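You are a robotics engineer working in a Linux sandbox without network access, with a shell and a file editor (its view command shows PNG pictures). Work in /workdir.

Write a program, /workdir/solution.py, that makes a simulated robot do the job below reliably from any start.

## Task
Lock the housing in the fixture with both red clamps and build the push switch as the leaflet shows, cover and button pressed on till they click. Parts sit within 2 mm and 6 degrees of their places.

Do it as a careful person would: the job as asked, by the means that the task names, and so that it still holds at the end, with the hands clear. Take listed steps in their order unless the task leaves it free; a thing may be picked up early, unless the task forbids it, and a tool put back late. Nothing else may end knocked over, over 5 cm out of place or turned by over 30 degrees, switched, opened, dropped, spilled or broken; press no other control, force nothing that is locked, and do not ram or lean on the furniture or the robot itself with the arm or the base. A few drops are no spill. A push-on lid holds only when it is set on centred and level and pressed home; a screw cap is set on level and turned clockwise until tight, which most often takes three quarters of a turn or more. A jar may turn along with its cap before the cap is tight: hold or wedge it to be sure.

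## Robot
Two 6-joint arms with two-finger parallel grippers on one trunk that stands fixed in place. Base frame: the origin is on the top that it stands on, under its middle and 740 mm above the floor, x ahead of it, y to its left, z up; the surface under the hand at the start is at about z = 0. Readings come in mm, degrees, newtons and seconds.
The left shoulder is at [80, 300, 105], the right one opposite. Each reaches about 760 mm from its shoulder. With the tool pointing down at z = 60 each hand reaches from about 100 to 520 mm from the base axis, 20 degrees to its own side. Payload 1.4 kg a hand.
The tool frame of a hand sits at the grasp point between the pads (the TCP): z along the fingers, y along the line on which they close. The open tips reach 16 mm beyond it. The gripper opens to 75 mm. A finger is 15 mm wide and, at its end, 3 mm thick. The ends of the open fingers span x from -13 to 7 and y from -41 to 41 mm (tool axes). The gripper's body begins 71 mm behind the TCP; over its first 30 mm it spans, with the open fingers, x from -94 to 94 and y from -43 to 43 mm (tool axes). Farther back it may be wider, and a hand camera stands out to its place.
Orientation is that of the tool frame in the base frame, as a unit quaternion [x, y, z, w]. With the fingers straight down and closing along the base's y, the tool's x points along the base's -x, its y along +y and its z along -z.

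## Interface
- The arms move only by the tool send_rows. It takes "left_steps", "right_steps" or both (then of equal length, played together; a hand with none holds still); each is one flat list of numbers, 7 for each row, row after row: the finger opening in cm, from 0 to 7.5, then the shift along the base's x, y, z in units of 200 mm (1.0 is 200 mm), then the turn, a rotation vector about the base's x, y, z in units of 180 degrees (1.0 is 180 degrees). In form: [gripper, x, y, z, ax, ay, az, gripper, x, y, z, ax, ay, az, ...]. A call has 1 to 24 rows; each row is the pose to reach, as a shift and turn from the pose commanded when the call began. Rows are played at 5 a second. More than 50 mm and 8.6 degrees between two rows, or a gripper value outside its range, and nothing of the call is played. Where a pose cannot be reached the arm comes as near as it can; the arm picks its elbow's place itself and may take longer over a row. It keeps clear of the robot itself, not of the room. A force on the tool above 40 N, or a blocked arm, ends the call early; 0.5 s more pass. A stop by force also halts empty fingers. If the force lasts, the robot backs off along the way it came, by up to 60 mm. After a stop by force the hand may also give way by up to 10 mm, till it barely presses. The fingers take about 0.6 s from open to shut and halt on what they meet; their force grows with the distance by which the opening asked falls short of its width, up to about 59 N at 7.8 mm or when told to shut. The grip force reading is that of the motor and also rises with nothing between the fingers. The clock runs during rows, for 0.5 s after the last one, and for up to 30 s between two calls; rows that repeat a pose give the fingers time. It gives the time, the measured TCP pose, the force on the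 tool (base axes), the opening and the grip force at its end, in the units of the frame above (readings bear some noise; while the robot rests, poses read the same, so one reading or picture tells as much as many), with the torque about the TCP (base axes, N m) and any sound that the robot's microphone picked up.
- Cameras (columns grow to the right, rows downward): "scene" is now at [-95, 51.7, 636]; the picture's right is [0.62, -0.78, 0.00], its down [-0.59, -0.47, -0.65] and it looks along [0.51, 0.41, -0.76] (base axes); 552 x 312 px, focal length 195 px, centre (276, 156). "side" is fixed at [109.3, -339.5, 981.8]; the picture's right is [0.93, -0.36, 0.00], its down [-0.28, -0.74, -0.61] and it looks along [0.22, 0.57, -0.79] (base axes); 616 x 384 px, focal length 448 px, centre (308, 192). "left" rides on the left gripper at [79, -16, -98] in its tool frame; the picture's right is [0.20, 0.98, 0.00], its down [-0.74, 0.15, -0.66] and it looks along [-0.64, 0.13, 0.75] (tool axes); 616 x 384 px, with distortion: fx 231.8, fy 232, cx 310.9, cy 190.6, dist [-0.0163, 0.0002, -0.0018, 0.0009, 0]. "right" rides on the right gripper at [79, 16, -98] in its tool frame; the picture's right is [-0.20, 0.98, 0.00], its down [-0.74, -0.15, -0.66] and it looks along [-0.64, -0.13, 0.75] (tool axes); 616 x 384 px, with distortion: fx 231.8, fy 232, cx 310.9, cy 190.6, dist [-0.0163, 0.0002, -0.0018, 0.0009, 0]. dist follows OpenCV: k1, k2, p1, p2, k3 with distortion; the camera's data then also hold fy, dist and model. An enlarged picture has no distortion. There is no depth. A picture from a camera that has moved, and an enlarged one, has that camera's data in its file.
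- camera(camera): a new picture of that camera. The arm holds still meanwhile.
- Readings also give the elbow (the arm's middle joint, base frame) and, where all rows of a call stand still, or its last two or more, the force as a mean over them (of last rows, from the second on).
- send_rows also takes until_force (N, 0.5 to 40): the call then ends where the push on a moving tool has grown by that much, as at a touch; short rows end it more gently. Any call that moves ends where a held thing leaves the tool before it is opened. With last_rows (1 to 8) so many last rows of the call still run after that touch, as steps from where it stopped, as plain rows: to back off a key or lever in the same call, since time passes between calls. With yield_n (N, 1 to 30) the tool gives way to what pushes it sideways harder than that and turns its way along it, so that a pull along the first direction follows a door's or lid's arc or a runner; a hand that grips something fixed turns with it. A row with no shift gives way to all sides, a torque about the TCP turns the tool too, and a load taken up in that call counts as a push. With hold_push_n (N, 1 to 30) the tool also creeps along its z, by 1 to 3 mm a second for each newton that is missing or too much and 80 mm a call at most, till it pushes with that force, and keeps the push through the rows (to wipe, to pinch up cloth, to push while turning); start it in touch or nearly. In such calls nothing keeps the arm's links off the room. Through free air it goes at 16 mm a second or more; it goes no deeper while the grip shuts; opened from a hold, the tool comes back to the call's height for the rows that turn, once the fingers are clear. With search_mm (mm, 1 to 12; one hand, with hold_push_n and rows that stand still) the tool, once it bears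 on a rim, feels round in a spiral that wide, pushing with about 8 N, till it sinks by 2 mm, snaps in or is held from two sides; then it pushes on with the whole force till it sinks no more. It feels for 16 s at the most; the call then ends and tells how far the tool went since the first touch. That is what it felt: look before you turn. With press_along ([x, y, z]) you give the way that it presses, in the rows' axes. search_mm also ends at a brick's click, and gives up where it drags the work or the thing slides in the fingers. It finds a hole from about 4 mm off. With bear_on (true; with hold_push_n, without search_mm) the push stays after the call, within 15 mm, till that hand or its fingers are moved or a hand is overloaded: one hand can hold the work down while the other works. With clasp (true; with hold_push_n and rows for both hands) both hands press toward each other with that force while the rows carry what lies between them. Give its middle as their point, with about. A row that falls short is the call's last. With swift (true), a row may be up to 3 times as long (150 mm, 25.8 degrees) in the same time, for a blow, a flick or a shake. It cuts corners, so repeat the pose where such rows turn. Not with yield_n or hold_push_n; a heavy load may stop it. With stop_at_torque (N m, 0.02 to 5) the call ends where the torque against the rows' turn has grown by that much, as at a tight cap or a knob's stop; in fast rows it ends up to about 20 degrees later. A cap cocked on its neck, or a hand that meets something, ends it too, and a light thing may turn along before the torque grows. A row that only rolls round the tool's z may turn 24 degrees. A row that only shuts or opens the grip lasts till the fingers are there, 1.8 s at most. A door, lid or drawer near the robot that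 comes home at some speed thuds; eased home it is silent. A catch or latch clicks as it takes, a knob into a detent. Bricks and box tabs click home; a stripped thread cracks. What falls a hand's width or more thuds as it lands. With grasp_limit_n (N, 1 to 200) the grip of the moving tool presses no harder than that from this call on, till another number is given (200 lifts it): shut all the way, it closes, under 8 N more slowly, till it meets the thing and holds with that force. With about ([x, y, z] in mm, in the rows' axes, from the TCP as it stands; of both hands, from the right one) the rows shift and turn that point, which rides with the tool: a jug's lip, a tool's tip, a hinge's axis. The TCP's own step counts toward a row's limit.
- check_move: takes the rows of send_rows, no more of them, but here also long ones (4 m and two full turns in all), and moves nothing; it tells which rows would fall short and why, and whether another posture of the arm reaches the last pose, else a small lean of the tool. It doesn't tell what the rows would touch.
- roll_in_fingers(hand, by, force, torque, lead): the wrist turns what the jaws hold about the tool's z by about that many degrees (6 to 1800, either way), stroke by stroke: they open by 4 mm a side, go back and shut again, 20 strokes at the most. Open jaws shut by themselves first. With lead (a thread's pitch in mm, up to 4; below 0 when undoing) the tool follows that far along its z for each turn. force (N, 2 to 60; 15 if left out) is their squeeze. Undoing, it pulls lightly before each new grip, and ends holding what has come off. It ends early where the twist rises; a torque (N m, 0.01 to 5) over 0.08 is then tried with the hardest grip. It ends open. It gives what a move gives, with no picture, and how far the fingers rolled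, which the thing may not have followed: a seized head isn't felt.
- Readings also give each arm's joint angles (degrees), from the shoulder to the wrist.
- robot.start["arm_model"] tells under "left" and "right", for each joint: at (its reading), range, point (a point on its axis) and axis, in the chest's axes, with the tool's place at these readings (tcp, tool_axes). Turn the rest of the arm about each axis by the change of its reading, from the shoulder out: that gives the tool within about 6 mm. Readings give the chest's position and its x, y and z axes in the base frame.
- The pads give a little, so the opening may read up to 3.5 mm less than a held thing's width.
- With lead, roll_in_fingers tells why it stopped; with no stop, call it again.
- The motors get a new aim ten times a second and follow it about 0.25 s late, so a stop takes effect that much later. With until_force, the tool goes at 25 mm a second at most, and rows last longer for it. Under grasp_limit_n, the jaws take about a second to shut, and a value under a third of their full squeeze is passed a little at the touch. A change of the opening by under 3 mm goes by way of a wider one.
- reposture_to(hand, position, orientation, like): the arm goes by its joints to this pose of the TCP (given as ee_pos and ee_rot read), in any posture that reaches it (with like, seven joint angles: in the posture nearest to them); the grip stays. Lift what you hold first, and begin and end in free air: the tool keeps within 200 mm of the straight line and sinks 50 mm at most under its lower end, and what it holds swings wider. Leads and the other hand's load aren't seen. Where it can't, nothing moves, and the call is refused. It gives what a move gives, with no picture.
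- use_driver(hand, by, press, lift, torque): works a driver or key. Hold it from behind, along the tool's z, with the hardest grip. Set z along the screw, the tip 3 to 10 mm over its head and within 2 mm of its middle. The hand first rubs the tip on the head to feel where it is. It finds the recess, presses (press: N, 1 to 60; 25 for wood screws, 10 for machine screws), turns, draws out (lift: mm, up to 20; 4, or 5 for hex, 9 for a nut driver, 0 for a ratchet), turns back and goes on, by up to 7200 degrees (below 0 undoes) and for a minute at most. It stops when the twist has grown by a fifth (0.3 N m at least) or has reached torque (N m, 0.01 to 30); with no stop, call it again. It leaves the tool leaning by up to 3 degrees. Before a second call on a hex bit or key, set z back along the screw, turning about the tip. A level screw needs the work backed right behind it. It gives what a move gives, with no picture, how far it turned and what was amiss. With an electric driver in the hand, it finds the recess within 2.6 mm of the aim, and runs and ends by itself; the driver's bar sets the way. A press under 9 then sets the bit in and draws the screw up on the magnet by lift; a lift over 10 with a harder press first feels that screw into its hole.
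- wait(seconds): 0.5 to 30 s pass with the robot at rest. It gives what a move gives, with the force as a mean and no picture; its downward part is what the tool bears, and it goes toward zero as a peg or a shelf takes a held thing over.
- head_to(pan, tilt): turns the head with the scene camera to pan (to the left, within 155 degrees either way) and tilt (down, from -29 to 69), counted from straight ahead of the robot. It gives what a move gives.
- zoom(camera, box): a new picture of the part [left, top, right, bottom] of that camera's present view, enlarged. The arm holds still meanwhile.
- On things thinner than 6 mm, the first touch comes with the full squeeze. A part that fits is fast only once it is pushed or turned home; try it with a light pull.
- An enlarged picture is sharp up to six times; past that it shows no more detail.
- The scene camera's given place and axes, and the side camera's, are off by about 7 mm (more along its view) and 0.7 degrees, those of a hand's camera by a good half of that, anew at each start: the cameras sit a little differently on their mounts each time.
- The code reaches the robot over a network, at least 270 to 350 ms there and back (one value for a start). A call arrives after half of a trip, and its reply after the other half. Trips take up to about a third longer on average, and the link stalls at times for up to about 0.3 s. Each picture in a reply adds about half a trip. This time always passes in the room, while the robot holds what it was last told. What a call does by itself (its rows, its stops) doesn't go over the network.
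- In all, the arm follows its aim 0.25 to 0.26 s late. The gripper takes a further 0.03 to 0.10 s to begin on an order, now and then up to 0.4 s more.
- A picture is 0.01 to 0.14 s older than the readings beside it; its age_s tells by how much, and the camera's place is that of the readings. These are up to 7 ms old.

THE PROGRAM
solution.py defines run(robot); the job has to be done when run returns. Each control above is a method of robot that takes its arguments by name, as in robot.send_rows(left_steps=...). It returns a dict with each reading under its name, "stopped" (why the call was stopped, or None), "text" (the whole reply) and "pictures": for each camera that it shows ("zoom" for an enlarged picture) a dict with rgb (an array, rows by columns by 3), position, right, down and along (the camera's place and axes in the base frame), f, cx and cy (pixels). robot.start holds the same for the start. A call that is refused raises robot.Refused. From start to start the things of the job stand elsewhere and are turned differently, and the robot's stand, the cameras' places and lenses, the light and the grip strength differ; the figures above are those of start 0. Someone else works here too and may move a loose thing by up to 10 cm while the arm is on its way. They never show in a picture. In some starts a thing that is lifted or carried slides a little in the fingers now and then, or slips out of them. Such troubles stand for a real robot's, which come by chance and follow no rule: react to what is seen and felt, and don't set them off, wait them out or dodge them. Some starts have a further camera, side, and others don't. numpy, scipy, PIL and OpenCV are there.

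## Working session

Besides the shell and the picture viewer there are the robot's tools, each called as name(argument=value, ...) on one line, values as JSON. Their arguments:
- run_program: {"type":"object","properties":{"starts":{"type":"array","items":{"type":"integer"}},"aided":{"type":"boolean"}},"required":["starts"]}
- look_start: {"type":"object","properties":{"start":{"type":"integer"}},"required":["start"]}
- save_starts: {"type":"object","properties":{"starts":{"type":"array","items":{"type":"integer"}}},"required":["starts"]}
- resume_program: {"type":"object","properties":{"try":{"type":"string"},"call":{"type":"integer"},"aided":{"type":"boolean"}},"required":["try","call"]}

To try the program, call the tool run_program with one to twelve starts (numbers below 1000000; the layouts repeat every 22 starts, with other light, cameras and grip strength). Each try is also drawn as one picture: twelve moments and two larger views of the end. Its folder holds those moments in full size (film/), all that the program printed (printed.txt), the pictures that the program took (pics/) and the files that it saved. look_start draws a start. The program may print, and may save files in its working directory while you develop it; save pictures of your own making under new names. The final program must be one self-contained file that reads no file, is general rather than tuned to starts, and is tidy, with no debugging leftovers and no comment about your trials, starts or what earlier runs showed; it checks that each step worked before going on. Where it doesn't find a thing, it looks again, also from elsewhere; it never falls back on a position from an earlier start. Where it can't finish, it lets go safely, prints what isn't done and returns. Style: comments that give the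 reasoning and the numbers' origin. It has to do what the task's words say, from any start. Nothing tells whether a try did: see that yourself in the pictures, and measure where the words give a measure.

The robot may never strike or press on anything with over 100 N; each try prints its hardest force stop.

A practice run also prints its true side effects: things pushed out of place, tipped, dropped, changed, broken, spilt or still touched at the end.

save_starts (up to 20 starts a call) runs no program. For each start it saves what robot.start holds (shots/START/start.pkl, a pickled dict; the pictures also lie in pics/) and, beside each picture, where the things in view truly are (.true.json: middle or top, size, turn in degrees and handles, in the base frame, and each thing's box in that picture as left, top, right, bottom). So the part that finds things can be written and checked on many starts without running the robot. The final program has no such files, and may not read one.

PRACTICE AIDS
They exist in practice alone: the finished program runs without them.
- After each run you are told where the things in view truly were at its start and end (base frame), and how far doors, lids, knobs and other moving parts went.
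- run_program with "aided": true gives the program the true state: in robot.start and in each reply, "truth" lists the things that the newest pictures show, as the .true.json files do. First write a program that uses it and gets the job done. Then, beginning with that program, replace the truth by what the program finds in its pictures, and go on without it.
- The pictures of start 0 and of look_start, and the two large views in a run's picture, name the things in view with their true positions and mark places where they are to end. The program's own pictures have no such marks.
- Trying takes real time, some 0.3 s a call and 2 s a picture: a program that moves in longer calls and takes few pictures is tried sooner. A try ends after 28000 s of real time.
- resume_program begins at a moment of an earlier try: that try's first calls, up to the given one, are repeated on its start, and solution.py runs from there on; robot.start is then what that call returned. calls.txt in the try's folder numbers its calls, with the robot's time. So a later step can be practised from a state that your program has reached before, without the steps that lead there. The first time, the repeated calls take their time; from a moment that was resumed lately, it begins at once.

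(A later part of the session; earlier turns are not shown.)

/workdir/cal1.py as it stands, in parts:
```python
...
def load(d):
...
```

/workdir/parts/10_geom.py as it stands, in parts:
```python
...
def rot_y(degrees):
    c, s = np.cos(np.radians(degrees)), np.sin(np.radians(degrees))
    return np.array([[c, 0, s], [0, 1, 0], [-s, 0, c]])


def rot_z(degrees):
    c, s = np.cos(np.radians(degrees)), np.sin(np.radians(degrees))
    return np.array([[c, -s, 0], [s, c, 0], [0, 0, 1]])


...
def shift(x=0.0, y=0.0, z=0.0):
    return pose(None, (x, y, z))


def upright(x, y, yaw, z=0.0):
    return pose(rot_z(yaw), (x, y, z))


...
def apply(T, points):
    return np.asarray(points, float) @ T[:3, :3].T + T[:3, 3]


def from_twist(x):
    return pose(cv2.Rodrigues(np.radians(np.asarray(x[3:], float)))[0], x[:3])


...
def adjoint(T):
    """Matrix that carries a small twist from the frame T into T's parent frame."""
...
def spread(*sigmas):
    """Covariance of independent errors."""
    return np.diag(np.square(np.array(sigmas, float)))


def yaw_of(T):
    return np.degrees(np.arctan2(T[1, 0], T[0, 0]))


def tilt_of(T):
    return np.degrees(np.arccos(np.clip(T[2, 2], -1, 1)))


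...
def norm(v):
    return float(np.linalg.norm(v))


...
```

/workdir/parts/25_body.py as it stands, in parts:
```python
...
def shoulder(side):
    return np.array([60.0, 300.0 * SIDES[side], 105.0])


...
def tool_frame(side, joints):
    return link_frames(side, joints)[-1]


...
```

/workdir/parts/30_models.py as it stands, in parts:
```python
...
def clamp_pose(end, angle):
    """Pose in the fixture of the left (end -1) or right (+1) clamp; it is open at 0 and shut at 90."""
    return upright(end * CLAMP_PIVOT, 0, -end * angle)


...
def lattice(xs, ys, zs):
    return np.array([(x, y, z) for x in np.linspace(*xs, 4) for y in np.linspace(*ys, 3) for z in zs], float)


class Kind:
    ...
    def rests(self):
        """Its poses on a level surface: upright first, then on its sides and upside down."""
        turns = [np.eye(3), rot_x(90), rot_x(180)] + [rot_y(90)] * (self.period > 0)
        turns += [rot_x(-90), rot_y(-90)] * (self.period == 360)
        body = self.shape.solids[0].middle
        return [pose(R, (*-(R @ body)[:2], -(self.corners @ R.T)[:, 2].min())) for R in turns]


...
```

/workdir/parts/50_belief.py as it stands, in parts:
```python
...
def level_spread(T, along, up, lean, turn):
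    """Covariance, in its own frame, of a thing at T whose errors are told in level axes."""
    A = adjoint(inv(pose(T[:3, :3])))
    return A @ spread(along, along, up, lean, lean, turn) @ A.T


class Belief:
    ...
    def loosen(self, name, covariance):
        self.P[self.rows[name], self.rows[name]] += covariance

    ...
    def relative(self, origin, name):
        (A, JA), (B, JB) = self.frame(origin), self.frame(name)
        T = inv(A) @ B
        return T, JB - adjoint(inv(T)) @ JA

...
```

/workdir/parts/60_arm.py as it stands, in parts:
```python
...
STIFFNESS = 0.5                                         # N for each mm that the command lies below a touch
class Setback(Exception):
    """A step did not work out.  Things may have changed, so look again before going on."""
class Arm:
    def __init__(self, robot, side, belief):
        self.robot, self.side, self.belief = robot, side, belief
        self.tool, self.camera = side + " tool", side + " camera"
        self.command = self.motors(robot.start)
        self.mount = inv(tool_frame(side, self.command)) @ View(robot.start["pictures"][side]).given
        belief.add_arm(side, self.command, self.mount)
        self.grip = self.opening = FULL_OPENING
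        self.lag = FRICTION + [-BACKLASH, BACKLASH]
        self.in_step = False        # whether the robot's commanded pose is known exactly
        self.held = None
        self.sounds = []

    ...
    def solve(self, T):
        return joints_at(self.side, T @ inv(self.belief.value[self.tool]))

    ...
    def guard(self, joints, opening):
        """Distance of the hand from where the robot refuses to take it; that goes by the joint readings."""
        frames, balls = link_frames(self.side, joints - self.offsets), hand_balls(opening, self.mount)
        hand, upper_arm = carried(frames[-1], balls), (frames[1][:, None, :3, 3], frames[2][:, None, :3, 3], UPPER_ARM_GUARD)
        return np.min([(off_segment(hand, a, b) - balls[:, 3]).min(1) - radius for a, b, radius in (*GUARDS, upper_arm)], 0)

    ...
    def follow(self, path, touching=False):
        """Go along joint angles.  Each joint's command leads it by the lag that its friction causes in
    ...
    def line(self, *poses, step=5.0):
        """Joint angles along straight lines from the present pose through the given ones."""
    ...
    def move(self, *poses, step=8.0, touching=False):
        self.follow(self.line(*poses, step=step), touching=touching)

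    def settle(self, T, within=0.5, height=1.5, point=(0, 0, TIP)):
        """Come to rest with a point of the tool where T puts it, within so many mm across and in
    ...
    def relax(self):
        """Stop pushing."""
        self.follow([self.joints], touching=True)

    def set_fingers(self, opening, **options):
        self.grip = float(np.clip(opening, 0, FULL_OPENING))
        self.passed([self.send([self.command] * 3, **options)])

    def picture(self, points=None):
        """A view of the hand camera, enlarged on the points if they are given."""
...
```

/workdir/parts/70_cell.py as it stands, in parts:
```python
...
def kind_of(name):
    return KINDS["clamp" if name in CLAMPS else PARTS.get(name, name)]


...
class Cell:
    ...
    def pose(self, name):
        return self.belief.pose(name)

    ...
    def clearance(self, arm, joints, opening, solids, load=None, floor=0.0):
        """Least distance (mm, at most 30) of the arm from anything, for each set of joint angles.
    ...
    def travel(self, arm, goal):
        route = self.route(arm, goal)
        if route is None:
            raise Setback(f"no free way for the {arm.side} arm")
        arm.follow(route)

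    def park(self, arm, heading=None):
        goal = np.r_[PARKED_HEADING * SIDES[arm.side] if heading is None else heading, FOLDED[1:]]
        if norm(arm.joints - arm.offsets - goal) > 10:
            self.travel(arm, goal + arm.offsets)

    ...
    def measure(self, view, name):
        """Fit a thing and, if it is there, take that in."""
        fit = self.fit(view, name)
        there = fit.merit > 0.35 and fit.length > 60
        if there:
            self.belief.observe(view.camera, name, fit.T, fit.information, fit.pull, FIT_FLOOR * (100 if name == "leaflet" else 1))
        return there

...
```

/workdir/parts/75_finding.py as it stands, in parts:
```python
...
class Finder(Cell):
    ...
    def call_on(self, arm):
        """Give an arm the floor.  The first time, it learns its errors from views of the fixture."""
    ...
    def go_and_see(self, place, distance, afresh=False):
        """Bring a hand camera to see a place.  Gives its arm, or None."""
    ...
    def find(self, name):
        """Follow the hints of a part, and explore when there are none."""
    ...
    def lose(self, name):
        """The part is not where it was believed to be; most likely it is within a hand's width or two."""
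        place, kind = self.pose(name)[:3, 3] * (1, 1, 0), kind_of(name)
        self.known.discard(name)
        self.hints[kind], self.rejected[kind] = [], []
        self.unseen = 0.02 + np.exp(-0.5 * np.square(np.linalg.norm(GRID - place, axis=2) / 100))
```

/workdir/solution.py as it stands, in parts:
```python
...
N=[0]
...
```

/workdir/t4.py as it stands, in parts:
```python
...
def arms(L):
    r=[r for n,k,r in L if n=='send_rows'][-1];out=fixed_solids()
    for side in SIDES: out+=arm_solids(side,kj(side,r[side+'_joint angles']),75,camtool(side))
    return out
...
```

```bash
cd /workdir && rm parts/80_handling.py && cat > parts/80_planning.py <<'EOF'

# ======================================================================================
# Choosing grasps.  Costs are in rough units of risk: under 3 is easy, over 10 is a last resort.
# ======================================================================================

# A seat lies in the frame of its base.  On the way down the part's foot passes the gates, where it
# first has to be in line with something.  The depth is how far down the fingers may take hold; at an
# opening of span both fingertips fit on its top, to press it.
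Seat = namedtuple("Seat", "base x y z gates depth span snaps", defaults=[False])
SEATS = {
    "housing": Seat("fixture", 0, 0, NEST_FLOOR, (NEST_TOP,), 8.5, 34),
    "contact unit": Seat("housing", 0, -7, 7, (HOUSING_TOP,), 9, 15),
    "orange terminal": Seat("housing", -34, -7, 7, (HOUSING_TOP,), 9, 0),
    "green terminal": Seat("housing", 34, -7, 7, (HOUSING_TOP,), 9, 0),
    "first cord grip": Seat("housing", -34, 17, 7, (HOUSING_TOP,), 8, 0),
    "second cord grip": Seat("housing", 34, 17, 7, (HOUSING_TOP,), 8, 0),
    "lamp": Seat("housing", 0, 17, 7, (HOUSING_TOP,), 12, 0),
    "cover": Seat("housing", 0, 0, 17, (28, HOUSING_TOP), 13, 40, snaps=True),
    "button": Seat("housing", 0, -7, 38, (46,), 10, 0, snaps=True),
}
PAD = np.array([0, 0, TIP - 4])         # the middle of the part of the pads that grips
PITCHES = range(-50, 41, 10)            # beyond these the camera or the gripper's rail meets the bench
STAGING = 8.0                           # the cost of setting a part down and taking it anew

# The tool's pose in the part, the part's width between the pads, and how awkward the hold is.
Grasp = namedtuple("Grasp", "T width cost")
# A pose on the bench, and the cost that is left from there.
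Stage = namedtuple("Stage", "place rest cost")


def pinch(point, yaw, pitch):
    """The tool with its pads at a point, closing along y turned by the yaw, leaning about that line."""
    R = rot_z(yaw) @ rot_y(pitch) @ DOWN
    return pose(R, point - R @ PAD)


def backed_off(T, distance, vertical):
    """Tool poses drawn back, either straight up or along the fingers."""
    return shift(z=distance) @ T if vertical else T @ shift(z=-distance)


def extent(kind, rest):
    """Lowest and highest corner of the block by which a part is gripped, when it lies in this rest."""
    x, y, z = kind.size
    corners = apply(rest, lattice((-x / 2, x / 2), (-y / 2, y / 2), (0, z)))
    return corners.min(0), corners.max(0)


def grasps(name, T):
    """Ways to take a part that lies as T does between the pads.  One that is not upright is taken
    by its middle, so that it can be set down on another face."""
    kind, found = kind_of(name), []
    rest = max(kind.rests(), key=lambda rest: rest[2, :3] @ T[2, :3])
    low, high = extent(kind, rest)
    depth = SEATS[name].depth if tilt_of(rest) < 1 else high[2] / 2 + 7
    for yaw in range(0, 360, 45 if kind.period == 0 and abs(rest[2, 2]) > 0.9 else 90):
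        width = (high - low)[0 if yaw % 180 == 90 else 1]
        for pitch in PITCHES if width < FULL_OPENING - 12 else ():
            below_pad = 4 * np.cos(np.radians(pitch)) + 6 * abs(np.sin(np.radians(pitch)))
            point = np.r_[(low + high)[:2] / 2, max(high[2] - depth, 2.5) + below_pad]
            found.append(Grasp(inv(rest) @ pinch(point, yaw, pitch), width, (pitch / 25) ** 2))
    return found


class Planner(Finder):
    def __init__(self, robot):
        super().__init__(robot)
        self.failures = []          # (side, tool pose) of attempts that came to nothing
        self.stages = {}

    def seat(self, name, turn=0.0, z=None):
        seat = SEATS[name]
        return self.pose(seat.base) @ upright(seat.x, seat.y, turn, seat.z if z is None else z)

    def awkwardness(self, arm, poses, openings, solids, needed, vertical):
        """A cost for each tool pose and the last 40 mm to it; infinite where it cannot be done or
        leaves less than the needed room (mm)."""
        poses, openings = np.reshape(poses, (-1, 4, 4)), np.round(openings) + np.zeros(len(poses))
        joints = np.stack([arm.solve(backed_off(poses, distance, vertical)) for distance in (0, 15, 40)], 1)
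        room = arm.room(joints).min(1)
        costs = np.where(room > 1, 3 / (1 + np.abs(room)), np.inf)
        for opening in np.unique(openings):
            index = np.flatnonzero(np.isfinite(costs) & (openings == opening))
            if len(index):
                # The floor is let down by what the hand's balls allow for errors, as the bench has been measured.
                clear = self.clearance(arm, joints[index].reshape(-1, 6), opening, solids, floor=-3).reshape(-1, 3).min(1)
                costs[index] += 0.5 * np.maximum(12 - arm.guard(joints[index, 0], opening), 0)
                costs[index] += np.where(clear > needed, 2 / (1 + np.abs(clear - needed)), np.inf)
        for side, T in self.failures:
            apart = np.linalg.norm((poses - T)[:, :3, 3], axis=1) / 40, np.linalg.norm((poses - T)[:, :3, :3], axis=(1, 2)) / 0.5
            costs += 4 * (side == arm.side) * np.exp(-np.square(apart).sum(0))
        return costs + 1.5 * (arm.side != self.order[0])

    def pick_costs(self, arm, name, options):
        """Cost and finger opening for each grasp.  The fingers stray by up to 4 mm as they come down,
        so they open wide where there is room."""
        solids, poses = self.solids((*SIDES, name)), [self.pose(name) @ grasp.T for grasp in options]
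        best = np.full(len(options), np.inf), np.zeros(len(options))
        for gap, extra in ((19, 0), (12, 2), (7, 6)):
            openings = np.array([min(grasp.width + gap, FULL_OPENING) for grasp in options])
            costs = self.awkwardness(arm, poses, openings, solids, 2.5 if gap > 7 else 0.5, self.belief.parent[name] is not None)
            costs += [grasp.cost + extra for grasp in options]
            best = np.minimum(costs, best[0]), np.where(costs < best[0], openings, best[1])
        return best

    def fitting_costs(self, arm, name, options):
        """Cost and best turn in its seat for each grasp.  The camera has to look down into the seat,
        which it does up to a lean of about 35 degrees."""
        turns, solids = np.arange(0, 360, kind_of(name).period or 45), self.solids((*SIDES, name))
        leans, costs = 180 - np.array([tilt_of(grasp.T) for grasp in options]), np.full((len(options), len(turns)), np.inf)
        usable = np.flatnonzero(leans < 35)
        if len(usable):
            poses = [self.seat(name, turn, SEATS[name].z + 3) @ options[k].T for k in usable for turn in turns]
            openings = np.repeat([options[k].width + 4 for k in usable], len(turns))
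            costs[usable] = self.awkwardness(arm, poses, openings, solids, 0.5, True).reshape(len(usable), -1)
        return costs.min(1) + (leans / 25) ** 2, turns[costs.argmin(1)]

    def spots(self, name):
        """Up to ten places of bare bench, well apart, with room round them and in easy reach."""
        cells = GRID[ndimage.binary_erosion(self.bench, iterations=2)]
        room = np.min([solid.distance(cells + (0, 0, 5)) for solid in self.solids((*SIDES, name))], 0) - kind_of(name).radius
        reach = np.linalg.norm((cells - shoulder(self.order[0]))[:, :2], axis=1)
        merit, spots = np.where(room > 20, np.minimum(room, 90) - 0.3 * np.maximum(np.abs(reach - 380) - 100, 0), -np.inf), []
        while len(spots) < 10 and np.isfinite(merit).any():
            spots.append(cells[merit.argmax()])
            merit[np.linalg.norm(cells - spots[-1], axis=1) < 100] = -np.inf
        return spots

    def list_stages(self, name):
        """Where a part could be set down.  Upright, the cost left is that of the best grasp from which
        it can be fitted; on its side it needs one more turn in the air, upside down two."""
        if name not in self.stages:
            places = np.reshape([upright(*spot[:2], yaw) for spot in self.spots(name) for yaw in range(0, 360, 30)], (-1, 4, 4))
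            options, left = grasps(name, np.eye(4)), np.full(len(places), 1.5 * STAGING)
            for arm in self.arms.values():
                fitting = self.fitting_costs(arm, name, options)[0]
                for k in np.argsort(fitting)[:min(10, np.isfinite(fitting).sum())]:
                    picking = self.awkwardness(arm, places @ options[k].T, min(options[k].width + 19, FULL_OPENING),
                                               self.solids((*SIDES, name)), 2.5, False)
                    left = np.minimum(left, picking + options[k].cost + fitting[k])
            self.stages[name] = [Stage(places, rest, left if tilt_of(rest) < 1 else STAGING * (1 + tilt_of(rest) / 90))
                                 for rest in kind_of(name).rests()]
        return self.stages[name]

    def staging(self, arm, name, grasp):
        """The best way to set down a part in this hold, as (cost, its pose at the touch, its pose at rest).
        It may touch down on an edge, leaning by under half the angle at which it would topple."""
        kind, best, solids = kind_of(name), (np.inf, None, None), self.solids((*SIDES, name))
        for places, rest, left in self.list_stages(name):
            tool, (low, high) = rest @ grasp.T, extent(kind, rest)
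            pitch = np.degrees(np.arctan2(tool[2, 0], -tool[2, 2]))
            topple = np.degrees(np.arctan2(np.abs(tool[1::-1, 1]) @ (high - low)[:2], high[2]))
            lean = pitch - np.clip(pitch, -42, 30)
            if abs(tool[2, 1]) > 0.15 or abs(lean) > topple / 2 + 10:
                continue
            lean = np.clip(lean, -topple / 2, topple / 2)
            touch = from_twist(np.r_[0, 0, 0, -lean * tool[:3, 1]]) @ rest
            touch = shift(z=-apply(touch, kind.corners)[:, 2].min()) @ touch
            costs = STAGING + left + abs(lean) / 8 + np.linalg.norm((places - self.pose(name))[:, :3, 3], axis=1) / 400
            trial = np.flatnonzero((costs < best[0]) & (arm.room(arm.solve(places @ touch @ grasp.T)) > 1))
            trial = trial[np.argsort(costs[trial])[:30]]
            costs = costs[trial] + self.awkwardness(arm, places[trial] @ touch @ grasp.T, min(grasp.width + 14, FULL_OPENING), solids, 2.5, False)
            if len(trial) and costs.min() < best[0]:
                best = costs.min(), places[trial[costs.argmin()]] @ touch, places[trial[costs.argmin()]] @ rest
        return best

    def choose_grasp(self, name):
        """The arm, grasp and opening that bring a part to its seat most easily, at once or by stages."""
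        options, choices = grasps(name, self.pose(name)), []
        for arm in self.arms.values():
            picking, openings = self.pick_costs(arm, name, options)
            usable = np.flatnonzero(np.isfinite(picking))
            fitting = self.fitting_costs(arm, name, [options[k] for k in usable])[0]
            choices += [(picking[k], cost, arm, options[k], openings[k]) for k, cost in zip(usable, fitting)]
        choices.sort(key=lambda choice: choice[0])
        best = min([(picking + fitting, *choice) for picking, fitting, *choice in choices], key=lambda choice: choice[0], default=(np.inf,))
        for picking, _, arm, grasp, opening in choices[:40]:
            if picking + STAGING + 1 < best[0]:
                best = min(best, (picking + self.staging(arm, name, grasp)[0], arm, grasp, opening), key=lambda choice: choice[0])
        say("choice", name, round(best[0], 1), np.isfinite(best[0]) and (best[1].side, fmt(best[2].T), best[3]))
        return best[1:] if np.isfinite(best[0]) else None
EOF
cat > parts/85_handling.py <<'EOF'

# ======================================================================================
# Picking up, setting down, fitting and pressing
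# ======================================================================================

GRIP_FORCE = 35


class Handler(Planner):
    def __init__(self, robot):
        super().__init__(robot)
        self.attempt = None         # the side and tool pose of what is being tried
        self.fitted, self.snapped = set(), set()

    def confirm(self, arm, name):
        if not self.look(arm, name)[0]:
            if name in PARTS:
                self.lose(name)
            raise Setback(f"the {name} is not where it was")

    def close_on(self, arm, name, grasp, opening):
        """Come down over a thing, lining up by eye, and grip it.  Gives the way back, as a function of the tool's pose."""
        def target():
            return self.pose(name) @ grasp.T

        def above(T):
            return backed_off(T, rise if vertical else rise / -T[2, 2], vertical)

        vertical, gap = self.belief.parent[name] is not None, (opening - grasp.width) / 2
        top = apply(self.pose(name), kind_of(name).corners)[:, 2].max()
        rise = top + 10 - apply(target(), [(-6, 0, TIP), (6, 0, TIP)])[:, 2].min()
        self.call_on(arm)
        self.attempt, arm.grip = (arm.side, target()), opening
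        self.travel(arm, arm.solve(above(target())))
        for _ in range(1 if gap > 7 else 3):
            self.confirm(arm, name)
            if not arm.settle(above(target()), within=gap / 4, height=4):
                break
        arm.move(target())
        for _ in range(2):
            self.confirm(arm, name)
            if not arm.settle(target(), within=1.3):
                break
        arm.set_fingers(0, grasp_limit_n=GRIP_FORCE)
        if not -5 < arm.opening - grasp.width < 2.5:
            arm.set_fingers(opening)
            arm.move(above(arm.T))
            raise Setback(f"the fingers did not close on the {name}")
        return above

    def pick(self, arm, name, grasp, opening):
        above = self.close_on(arm, name, grasp, opening)
        # The pads have centred the part and turned it square to themselves.
        T, pad = self.belief.relative(arm.tool, name)[0], apply(grasp.T, PAD)
        square = Rotation.align_vectors([[0, 1, 0]], [T[:3, :3] @ grasp.T[:3, 1]])[0].as_matrix() @ T[:3, :3]
        self.belief.put(name, pose(square, apply(T, pad) * (1, 0, 1) - square @ pad), np.zeros((6, 6)), arm.tool)
        arm.held, arm.width = name, grasp.width
        self.may_slide(arm, 0.8, 0.4, 0.7, 2)
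        arm.move(shift(z=4) @ arm.T, shift(z=4) @ above(arm.T))
        self.check_hold(arm)

    def may_slide(self, arm, along, across, twist, swing):
        """Allow for the held part to shift along the pads and across them, to twist, and to swing between them."""
        A = adjoint(inv(self.belief.value[arm.held]) @ shift(*PAD))
        self.belief.loosen(arm.held, A @ spread(along, across, along, twist, swing, twist) @ A.T)

    def landmarks(self):
        """The large things from which the seats are reckoned."""
        return ["fixture"] + [name for name in ("housing", "cover") if name in self.fitted]

    def check_hold(self, arm, at_seat=False):
        """Measure how the part sits in the fingers now, since it may have slid, and where its seat is."""
        name = arm.held
        self.may_slide(arm, 0.5, 0.1, 0.2, 1.5)
        view = self.picture(arm, name, *[SEATS[name].base] * at_seat)
        if at_seat and not any([self.measure(view, landmark) for landmark in self.landmarks()]):
            raise Setback("the fixture cannot be made out")
        if not self.measure(view, name):
            self.may_slide(arm, 3, 0.3, 1, 10)
            if not self.measure(view, name):
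                raise Setback(f"the {name} cannot be made out in the fingers")

    def let_go(self, arm, wider, base, T, doubt):
        """Open by so many mm; the part is then taken to lie at T in its base."""
        arm.relax()
        arm.set_fingers(arm.width + wider)
        self.belief.put(arm.held, T, doubt, base)
        arm.held = None

    def set_down(self, arm, touch, rest):
        name = arm.held
        tool = touch @ inv(self.belief.value[name])
        self.attempt = arm.side, tool
        self.travel(arm, arm.solve(backed_off(tool, 30, False)))
        arm.move(shift(z=4) @ tool)
        arm.move(shift(z=-5) @ tool, touching=True)        # the arm knows the bench's height to about 3 mm
        self.let_go(arm, 14, None, rest, level_spread(rest, 4, 0.3, 0.1, 6))
        arm.move(backed_off(arm.T, 38, False))
        self.confirm(arm, name)

    def push(self, arm, name, force):
        """Press straight down, ever harder, until something snaps or the force (N) is reached."""
        start, heard = arm.T, len(arm.sounds)
        for push in np.arange(6, force + 1, 6):
            arm.follow([arm.solve(shift(z=-push / STIFFNESS) @ start)], touching=True)
            say("push", push, fmt(self.belief.relative("fixture", arm.tool)[0]), self.robot.last[arm.side + "_wrist_force"], arm.sounds[heard:])
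            if arm.sounds[heard:] or arm.T[2, 3] < start[2, 3] - 14:
                break

    def insert(self, arm, turn):
        """Lower the held part into its seat, lining it up by eye above each gate."""
        name, seat, heard = arm.held, SEATS[arm.held], len(arm.sounds)

        def tool_at(z):
            return self.seat(name, turn, z) @ inv(self.belief.value[name])

        def height():
            return self.belief.relative(seat.base, name)[0][2, 3]

        self.attempt = arm.side, tool_at(seat.z + 3)
        self.travel(arm, arm.solve(tool_at(seat.gates[0] + 22)))
        self.check_hold(arm, at_seat=True)
        # The shoulder is level with the work, so alone it moves the part straight down, and the joints
        # that would stir it sideways can stay stuck.  This is its turn for 1 mm.
        dip = np.eye(6)[1] * np.degrees(1 / norm(apply(inv(shift(*shoulder(arm.side))), self.seat(name)[:3, 3])[:2]))
        for gate in seat.gates:
            for attempt in range(4):
                for look in range(4):
                    above = tool_frame(arm.side, arm.solve(tool_at(gate - 1)) - 5.5 * dip) @ self.belief.value[arm.tool]
                    if not arm.settle(above, within=0.6, point=self.belief.value[name][:3, 3]) and look:
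                        break
                    self.check_hold(arm, at_seat=True)
                say("entry", fmt(inv(self.seat(name, turn, gate)) @ self.pose(name)))
                path = [arm.joints + t * (height() - gate + 3) * dip for t in (0.5, 1)]
                if gate == seat.gates[-1]:
                    # Aiming 12 mm too deep presses it home with about 6 N.
                    path += [arm.solve(tool_at(z)) for z in np.arange(gate - 6, seat.z - 12, -4)]
                arm.follow(path, touching=True)
                say("down", fmt(inv(self.seat(name, turn, 0)) @ self.pose(name)), self.robot.last[arm.side + "_wrist_force"], arm.sounds[heard:])
                self.check_hold(arm, at_seat=True)
                say("seen", fmt(inv(self.seat(name, turn, 0)) @ self.pose(name)))
                if height() < gate - 1.5:
                    break
                arm.move(shift(z=8) @ arm.T, touching=True)
            else:
                raise Setback(f"the {name} does not go in")
        if seat.snaps and not arm.sounds[heard:]:
            self.push(arm, name, 18)        # beyond that the part slides in the fingers
        if any("snap" in sound or "click" in sound for sound in arm.sounds[heard:]):
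            self.snapped.add(name)
        self.let_go(arm, 5, seat.base, upright(seat.x, seat.y, turn, seat.z), spread(0.3, 0.3, 2, 0.7, 0.7, 0.7))
        arm.move(shift(z=28) @ arm.T)
        self.check_seat(arm, name)

    def off_seat(self, name):
        """How far (mm) and by what tilt a part lies off its seat."""
        T = inv(self.seat(name)) @ self.pose(name)
        return norm(T[:3, 3]), tilt_of(T)

    def check_seat(self, arm, name):
        """Measure a part that should be in its seat, from a second place if it is not made out at once."""
        for again in (False, True):
            view = self.picture(arm, name, SEATS[name].base)
            for landmark in self.landmarks():
                self.measure(view, landmark)
            if self.measure(view, name):
                break
            self.belief.loosen(name, spread(2, 2, 5, 6, 6, 4))
            arm = None if again else self.go_and_see(self.pose(name)[:3, 3], 170, afresh=True)
            if arm is None:
                self.lose(name)
                raise Setback(f"the {name} is not in its place")
        distance, tilt = self.off_seat(name)
        say("seat", name, fmt(inv(self.seat(name)) @ self.pose(name)))
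        if distance < 1.5 and tilt < 4 and (name in self.snapped or not SEATS[name].snaps):
            self.fitted.add(name)

    def press(self, name):
        """Press a part home with the fingertips."""
        kind, span, choices = kind_of(name), SEATS[name].span, []
        point = np.array([0, 0, kind.size[2] + 4 if name != "housing" else HOUSING_TOP + 4])
        options = [pinch(point, yaw, pitch) for yaw in range(90, 450, 180 if span > 20 else 90) for pitch in (0, -10, 10, -20, 20)]
        for arm in self.arms.values():
            costs = self.awkwardness(arm, self.pose(name) @ options, span, self.solids((*SIDES, name)), 0.5, True)
            choices += [(cost + (180 - tilt_of(T)) / 10, arm, T) for cost, T in zip(costs, options)]
        cost, arm, T = min(choices, key=lambda choice: choice[0])
        if not np.isfinite(cost):
            raise Setback(f"the {name} cannot be pressed")
        self.call_on(arm)
        self.attempt, arm.grip, heard = (arm.side, self.pose(name) @ T), span, len(arm.sounds)
        self.travel(arm, arm.solve(shift(z=20) @ self.pose(name) @ T))
        for rise in (20, 5):
            self.look(arm, SEATS[name].base, name)
            arm.settle(shift(z=rise - 2) @ self.pose(name) @ T, within=1.0)
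        arm.move(self.pose(name) @ T, touching=True)
        self.push(arm, name, 30 if SEATS[name].snaps else 12)
        if any("snap" in sound or "click" in sound for sound in arm.sounds[heard:]):
            self.snapped.add(name)
        arm.relax()
        arm.set_fingers(span)
        arm.move(shift(z=25) @ arm.T)
        arm.set_fingers(45)         # out of the camera's way
        self.belief.loosen(name, spread(0.5, 0.5, 3, 3, 3, 1))
        self.check_seat(arm, name)

    # ---- The clamps ---------------------------------------------------------------------

    def clamp_angle(self, name):
        return -CLAMPS[name] * yaw_of(self.belief.value[name])

    def measure_clamp(self, arm, name, expected):
        """Find a clamp's angle: near the expected one, or else wherever it fits best."""
        def assume(angle):
            self.belief.put(name, clamp_pose(CLAMPS[name], angle), spread(0.3, 0.3, 0.3, 0.1, 0.1, 4), "fixture")

        def merit(angle):
            assume(angle)
            return self.fit(view, name).merit

        assume(expected)
        view = self.picture(arm, name, "housing")
        for landmark in self.landmarks():
            self.measure(view, landmark)
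        if not self.measure(view, name):
            assume(max(range(0, 91, 10), key=merit))
            self.measure(view, name)

    def turn_clamp(self, name):
        """Take a clamp by its wing and turn it toward shut, as far as one hold allows.  It clicks at 90
        degrees; the hand goes 4 further, since the wrist trails under load."""
        def clamp_at(angle):
            return self.pose("fixture") @ clamp_pose(CLAMPS[name], angle)

        angles, choices = np.linspace(self.clamp_angle(name), 94, 13), []
        options = [Grasp(pinch((0, 0, 88), yaw, pitch), 7.8, (pitch / 20) ** 2) for yaw in (90, 270) for pitch in range(-30, 31, 10)]
        for arm in self.arms.values():
            costs = self.awkwardness(arm, [clamp_at(angle) @ grasp.T for grasp in options for angle in angles], 24,
                                     self.solids((*SIDES, name)), 2.5, True).reshape(len(options), -1)
            for grasp, along, count in zip(options, costs, np.isfinite(costs).cumprod(1).sum(1)):
                if count > 2:
                    choices.append((along[:count].max() + grasp.cost + (count < len(angles)) * (STAGING + 5 - count / 3), arm, grasp, count))
        if not choices:
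            raise Setback(f"the {name} is out of reach")
        _, arm, grasp, count = min(choices, key=lambda choice: choice[0])
        above = self.close_on(arm, name, grasp, 24)
        hold, heard = inv(clamp_at(self.clamp_angle(name))) @ arm.T, len(arm.sounds)
        arm.move(*[clamp_at(angle) @ hold for angle in angles[1:count]], touching=True)
        say("turned", fmt(inv(self.pose("fixture")) @ arm.T @ inv(hold)), self.robot.last[arm.side + "_wrist_force"], arm.sounds[heard:])
        arm.relax()
        arm.set_fingers(24)
        arm.move(above(arm.T))
        self.belief.loosen("housing", spread(0.2, 0.2, 0.3, 0.2, 0.2, 0.2))
        self.measure_clamp(arm, name, min(90, angles[count - 1]))
        say("clamp", name, self.clamp_angle(name))
        if self.clamp_angle(name) > (80 if arm.sounds[heard:] else 87):
            self.fitted.add(name)
EOF
cat > parts/90_job.py <<'EOF'

# ======================================================================================
# The job
# ======================================================================================

STEPS = ["housing", *CLAMPS, *list(PARTS)[1:]]      # the leaflet's order


class Job(Handler):
    def __init__(self, robot):
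        super().__init__(robot)
        self.presses = dict.fromkeys(PARTS, 0)

    def deliver(self, arm):
        """Fit the held part, or set it down if a new grasp serves better."""
        name = arm.held
        grasp = Grasp(inv(self.belief.value[name]), arm.width, 0)
        (fitting,), (turn,) = self.fitting_costs(arm, name, [grasp])
        staging, touch, rest = self.staging(arm, name, grasp) if fitting > STAGING else (np.inf, None, None)
        say("deliver", name, fitting, staging)
        if not np.isfinite(min(fitting, staging)):
            raise Setback(f"there is nowhere to put the {name}")
        if fitting < staging:
            self.presses[name] = 0
            self.insert(arm, turn)
        else:
            self.set_down(arm, touch, rest)

    def advance(self, name):
        """Do whatever brings a step nearer to its end, judging by where things are now."""
        self.attempt = None
        holders = [arm for arm in self.arms.values() if arm.held]
        if name in CLAMPS:
            self.turn_clamp(name)
        elif holders:
            self.deliver(holders[0])
        elif name not in self.known:
            self.find(name)
        elif self.belief.parent[name] and self.off_seat(name) < (10, 0) and self.presses[name] < 2:
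            self.presses[name] += 1
            self.press(name)
        else:
            choice = self.choose_grasp(name)
            if not choice:
                raise Setback(f"the {name} cannot be gripped")
            self.pick(choice[0], name, *choice[1:])

    def recover(self):
        """After a setback: note what failed, find out what the hands hold, and get them into free air."""
        if self.attempt:
            self.failures.append(self.attempt)
        for arm in self.arms.values():
            if arm.held:
                arm.set_fingers(0)
                if arm.opening < max(arm.width - 8, 2):
                    self.lose(arm.held)
                    arm.held = None
            elif arm.grip == 0 and arm.opening > 2:
                arm.set_fingers(arm.opening + 12)
            if self.clearance(arm, arm.joints[None], arm.opening, self.solids((arm.side, arm.held)), floor=TALLEST_PART)[0] < TRAVEL_ROOM:
                ways = [backed_off(arm.T, 35, vertical) for vertical in (True, False)]
                arm.move(max(ways, key=lambda T: min(arm.room(arm.solve(T)), 0)), touching=True)

    def insist(self, action, done, tries):
        """Repeat an action until it is done, recovering from setbacks."""
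        troubled = False
        for _ in range(tries):
            if done():
                break
            try:
                if troubled:
                    troubled = False
                    self.recover()
                action()
            except (Setback, self.robot.Refused) as trouble:
                print(f"setback: {trouble}")
                say("SETBACK", trouble)
                troubled = True
        return done()

    def build(self):
        if not self.insist(self.survey, lambda: "left clamp" in self.known, 3):
            return
        for name in PARTS:
            self.insist(lambda: self.find(name), lambda: name in self.known, 2)
        for name in STEPS:
            self.stages.clear()
            if not self.insist(lambda: self.advance(name), lambda: name in self.fitted, 24):
                return

    def finish(self):
        for arm in self.arms.values():
            self.insist(lambda: self.park(arm), lambda: norm(arm.joints[1:] - FOLDED[1:]) < 15, 3)
        missing = [name for name in STEPS if name not in self.fitted]
        print("not done: " + ", ".join(missing) if missing else "the switch is built and clamped")


def run(robot):
    job = Job(robot)
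    job.build()
    job.finish()
EOF
sed -i 's/        self.held = None\n        self.sounds/X/' parts/60_arm.py && python3 - <<'EOF'
p='/workdir/parts/60_arm.py';s=open(p).read()
s=s.replace("        self.held = None\n","        self.held, self.width = None, 0.0       # the part between the fingers\n")
open(p,'w').write(s)
EOF
grep -n "held" parts/60_arm.py
```

```text
25:        self.held, self.width = None, 0.0       # the part between the fingers
94:        stride = 25 if self.held else 35
111:            held = np.clip(commands[-1], *(at + 0.6 * self.lag))        # well short of slipping
112:            self.lead_to(commands, np.where(step != 0, led, held))
```

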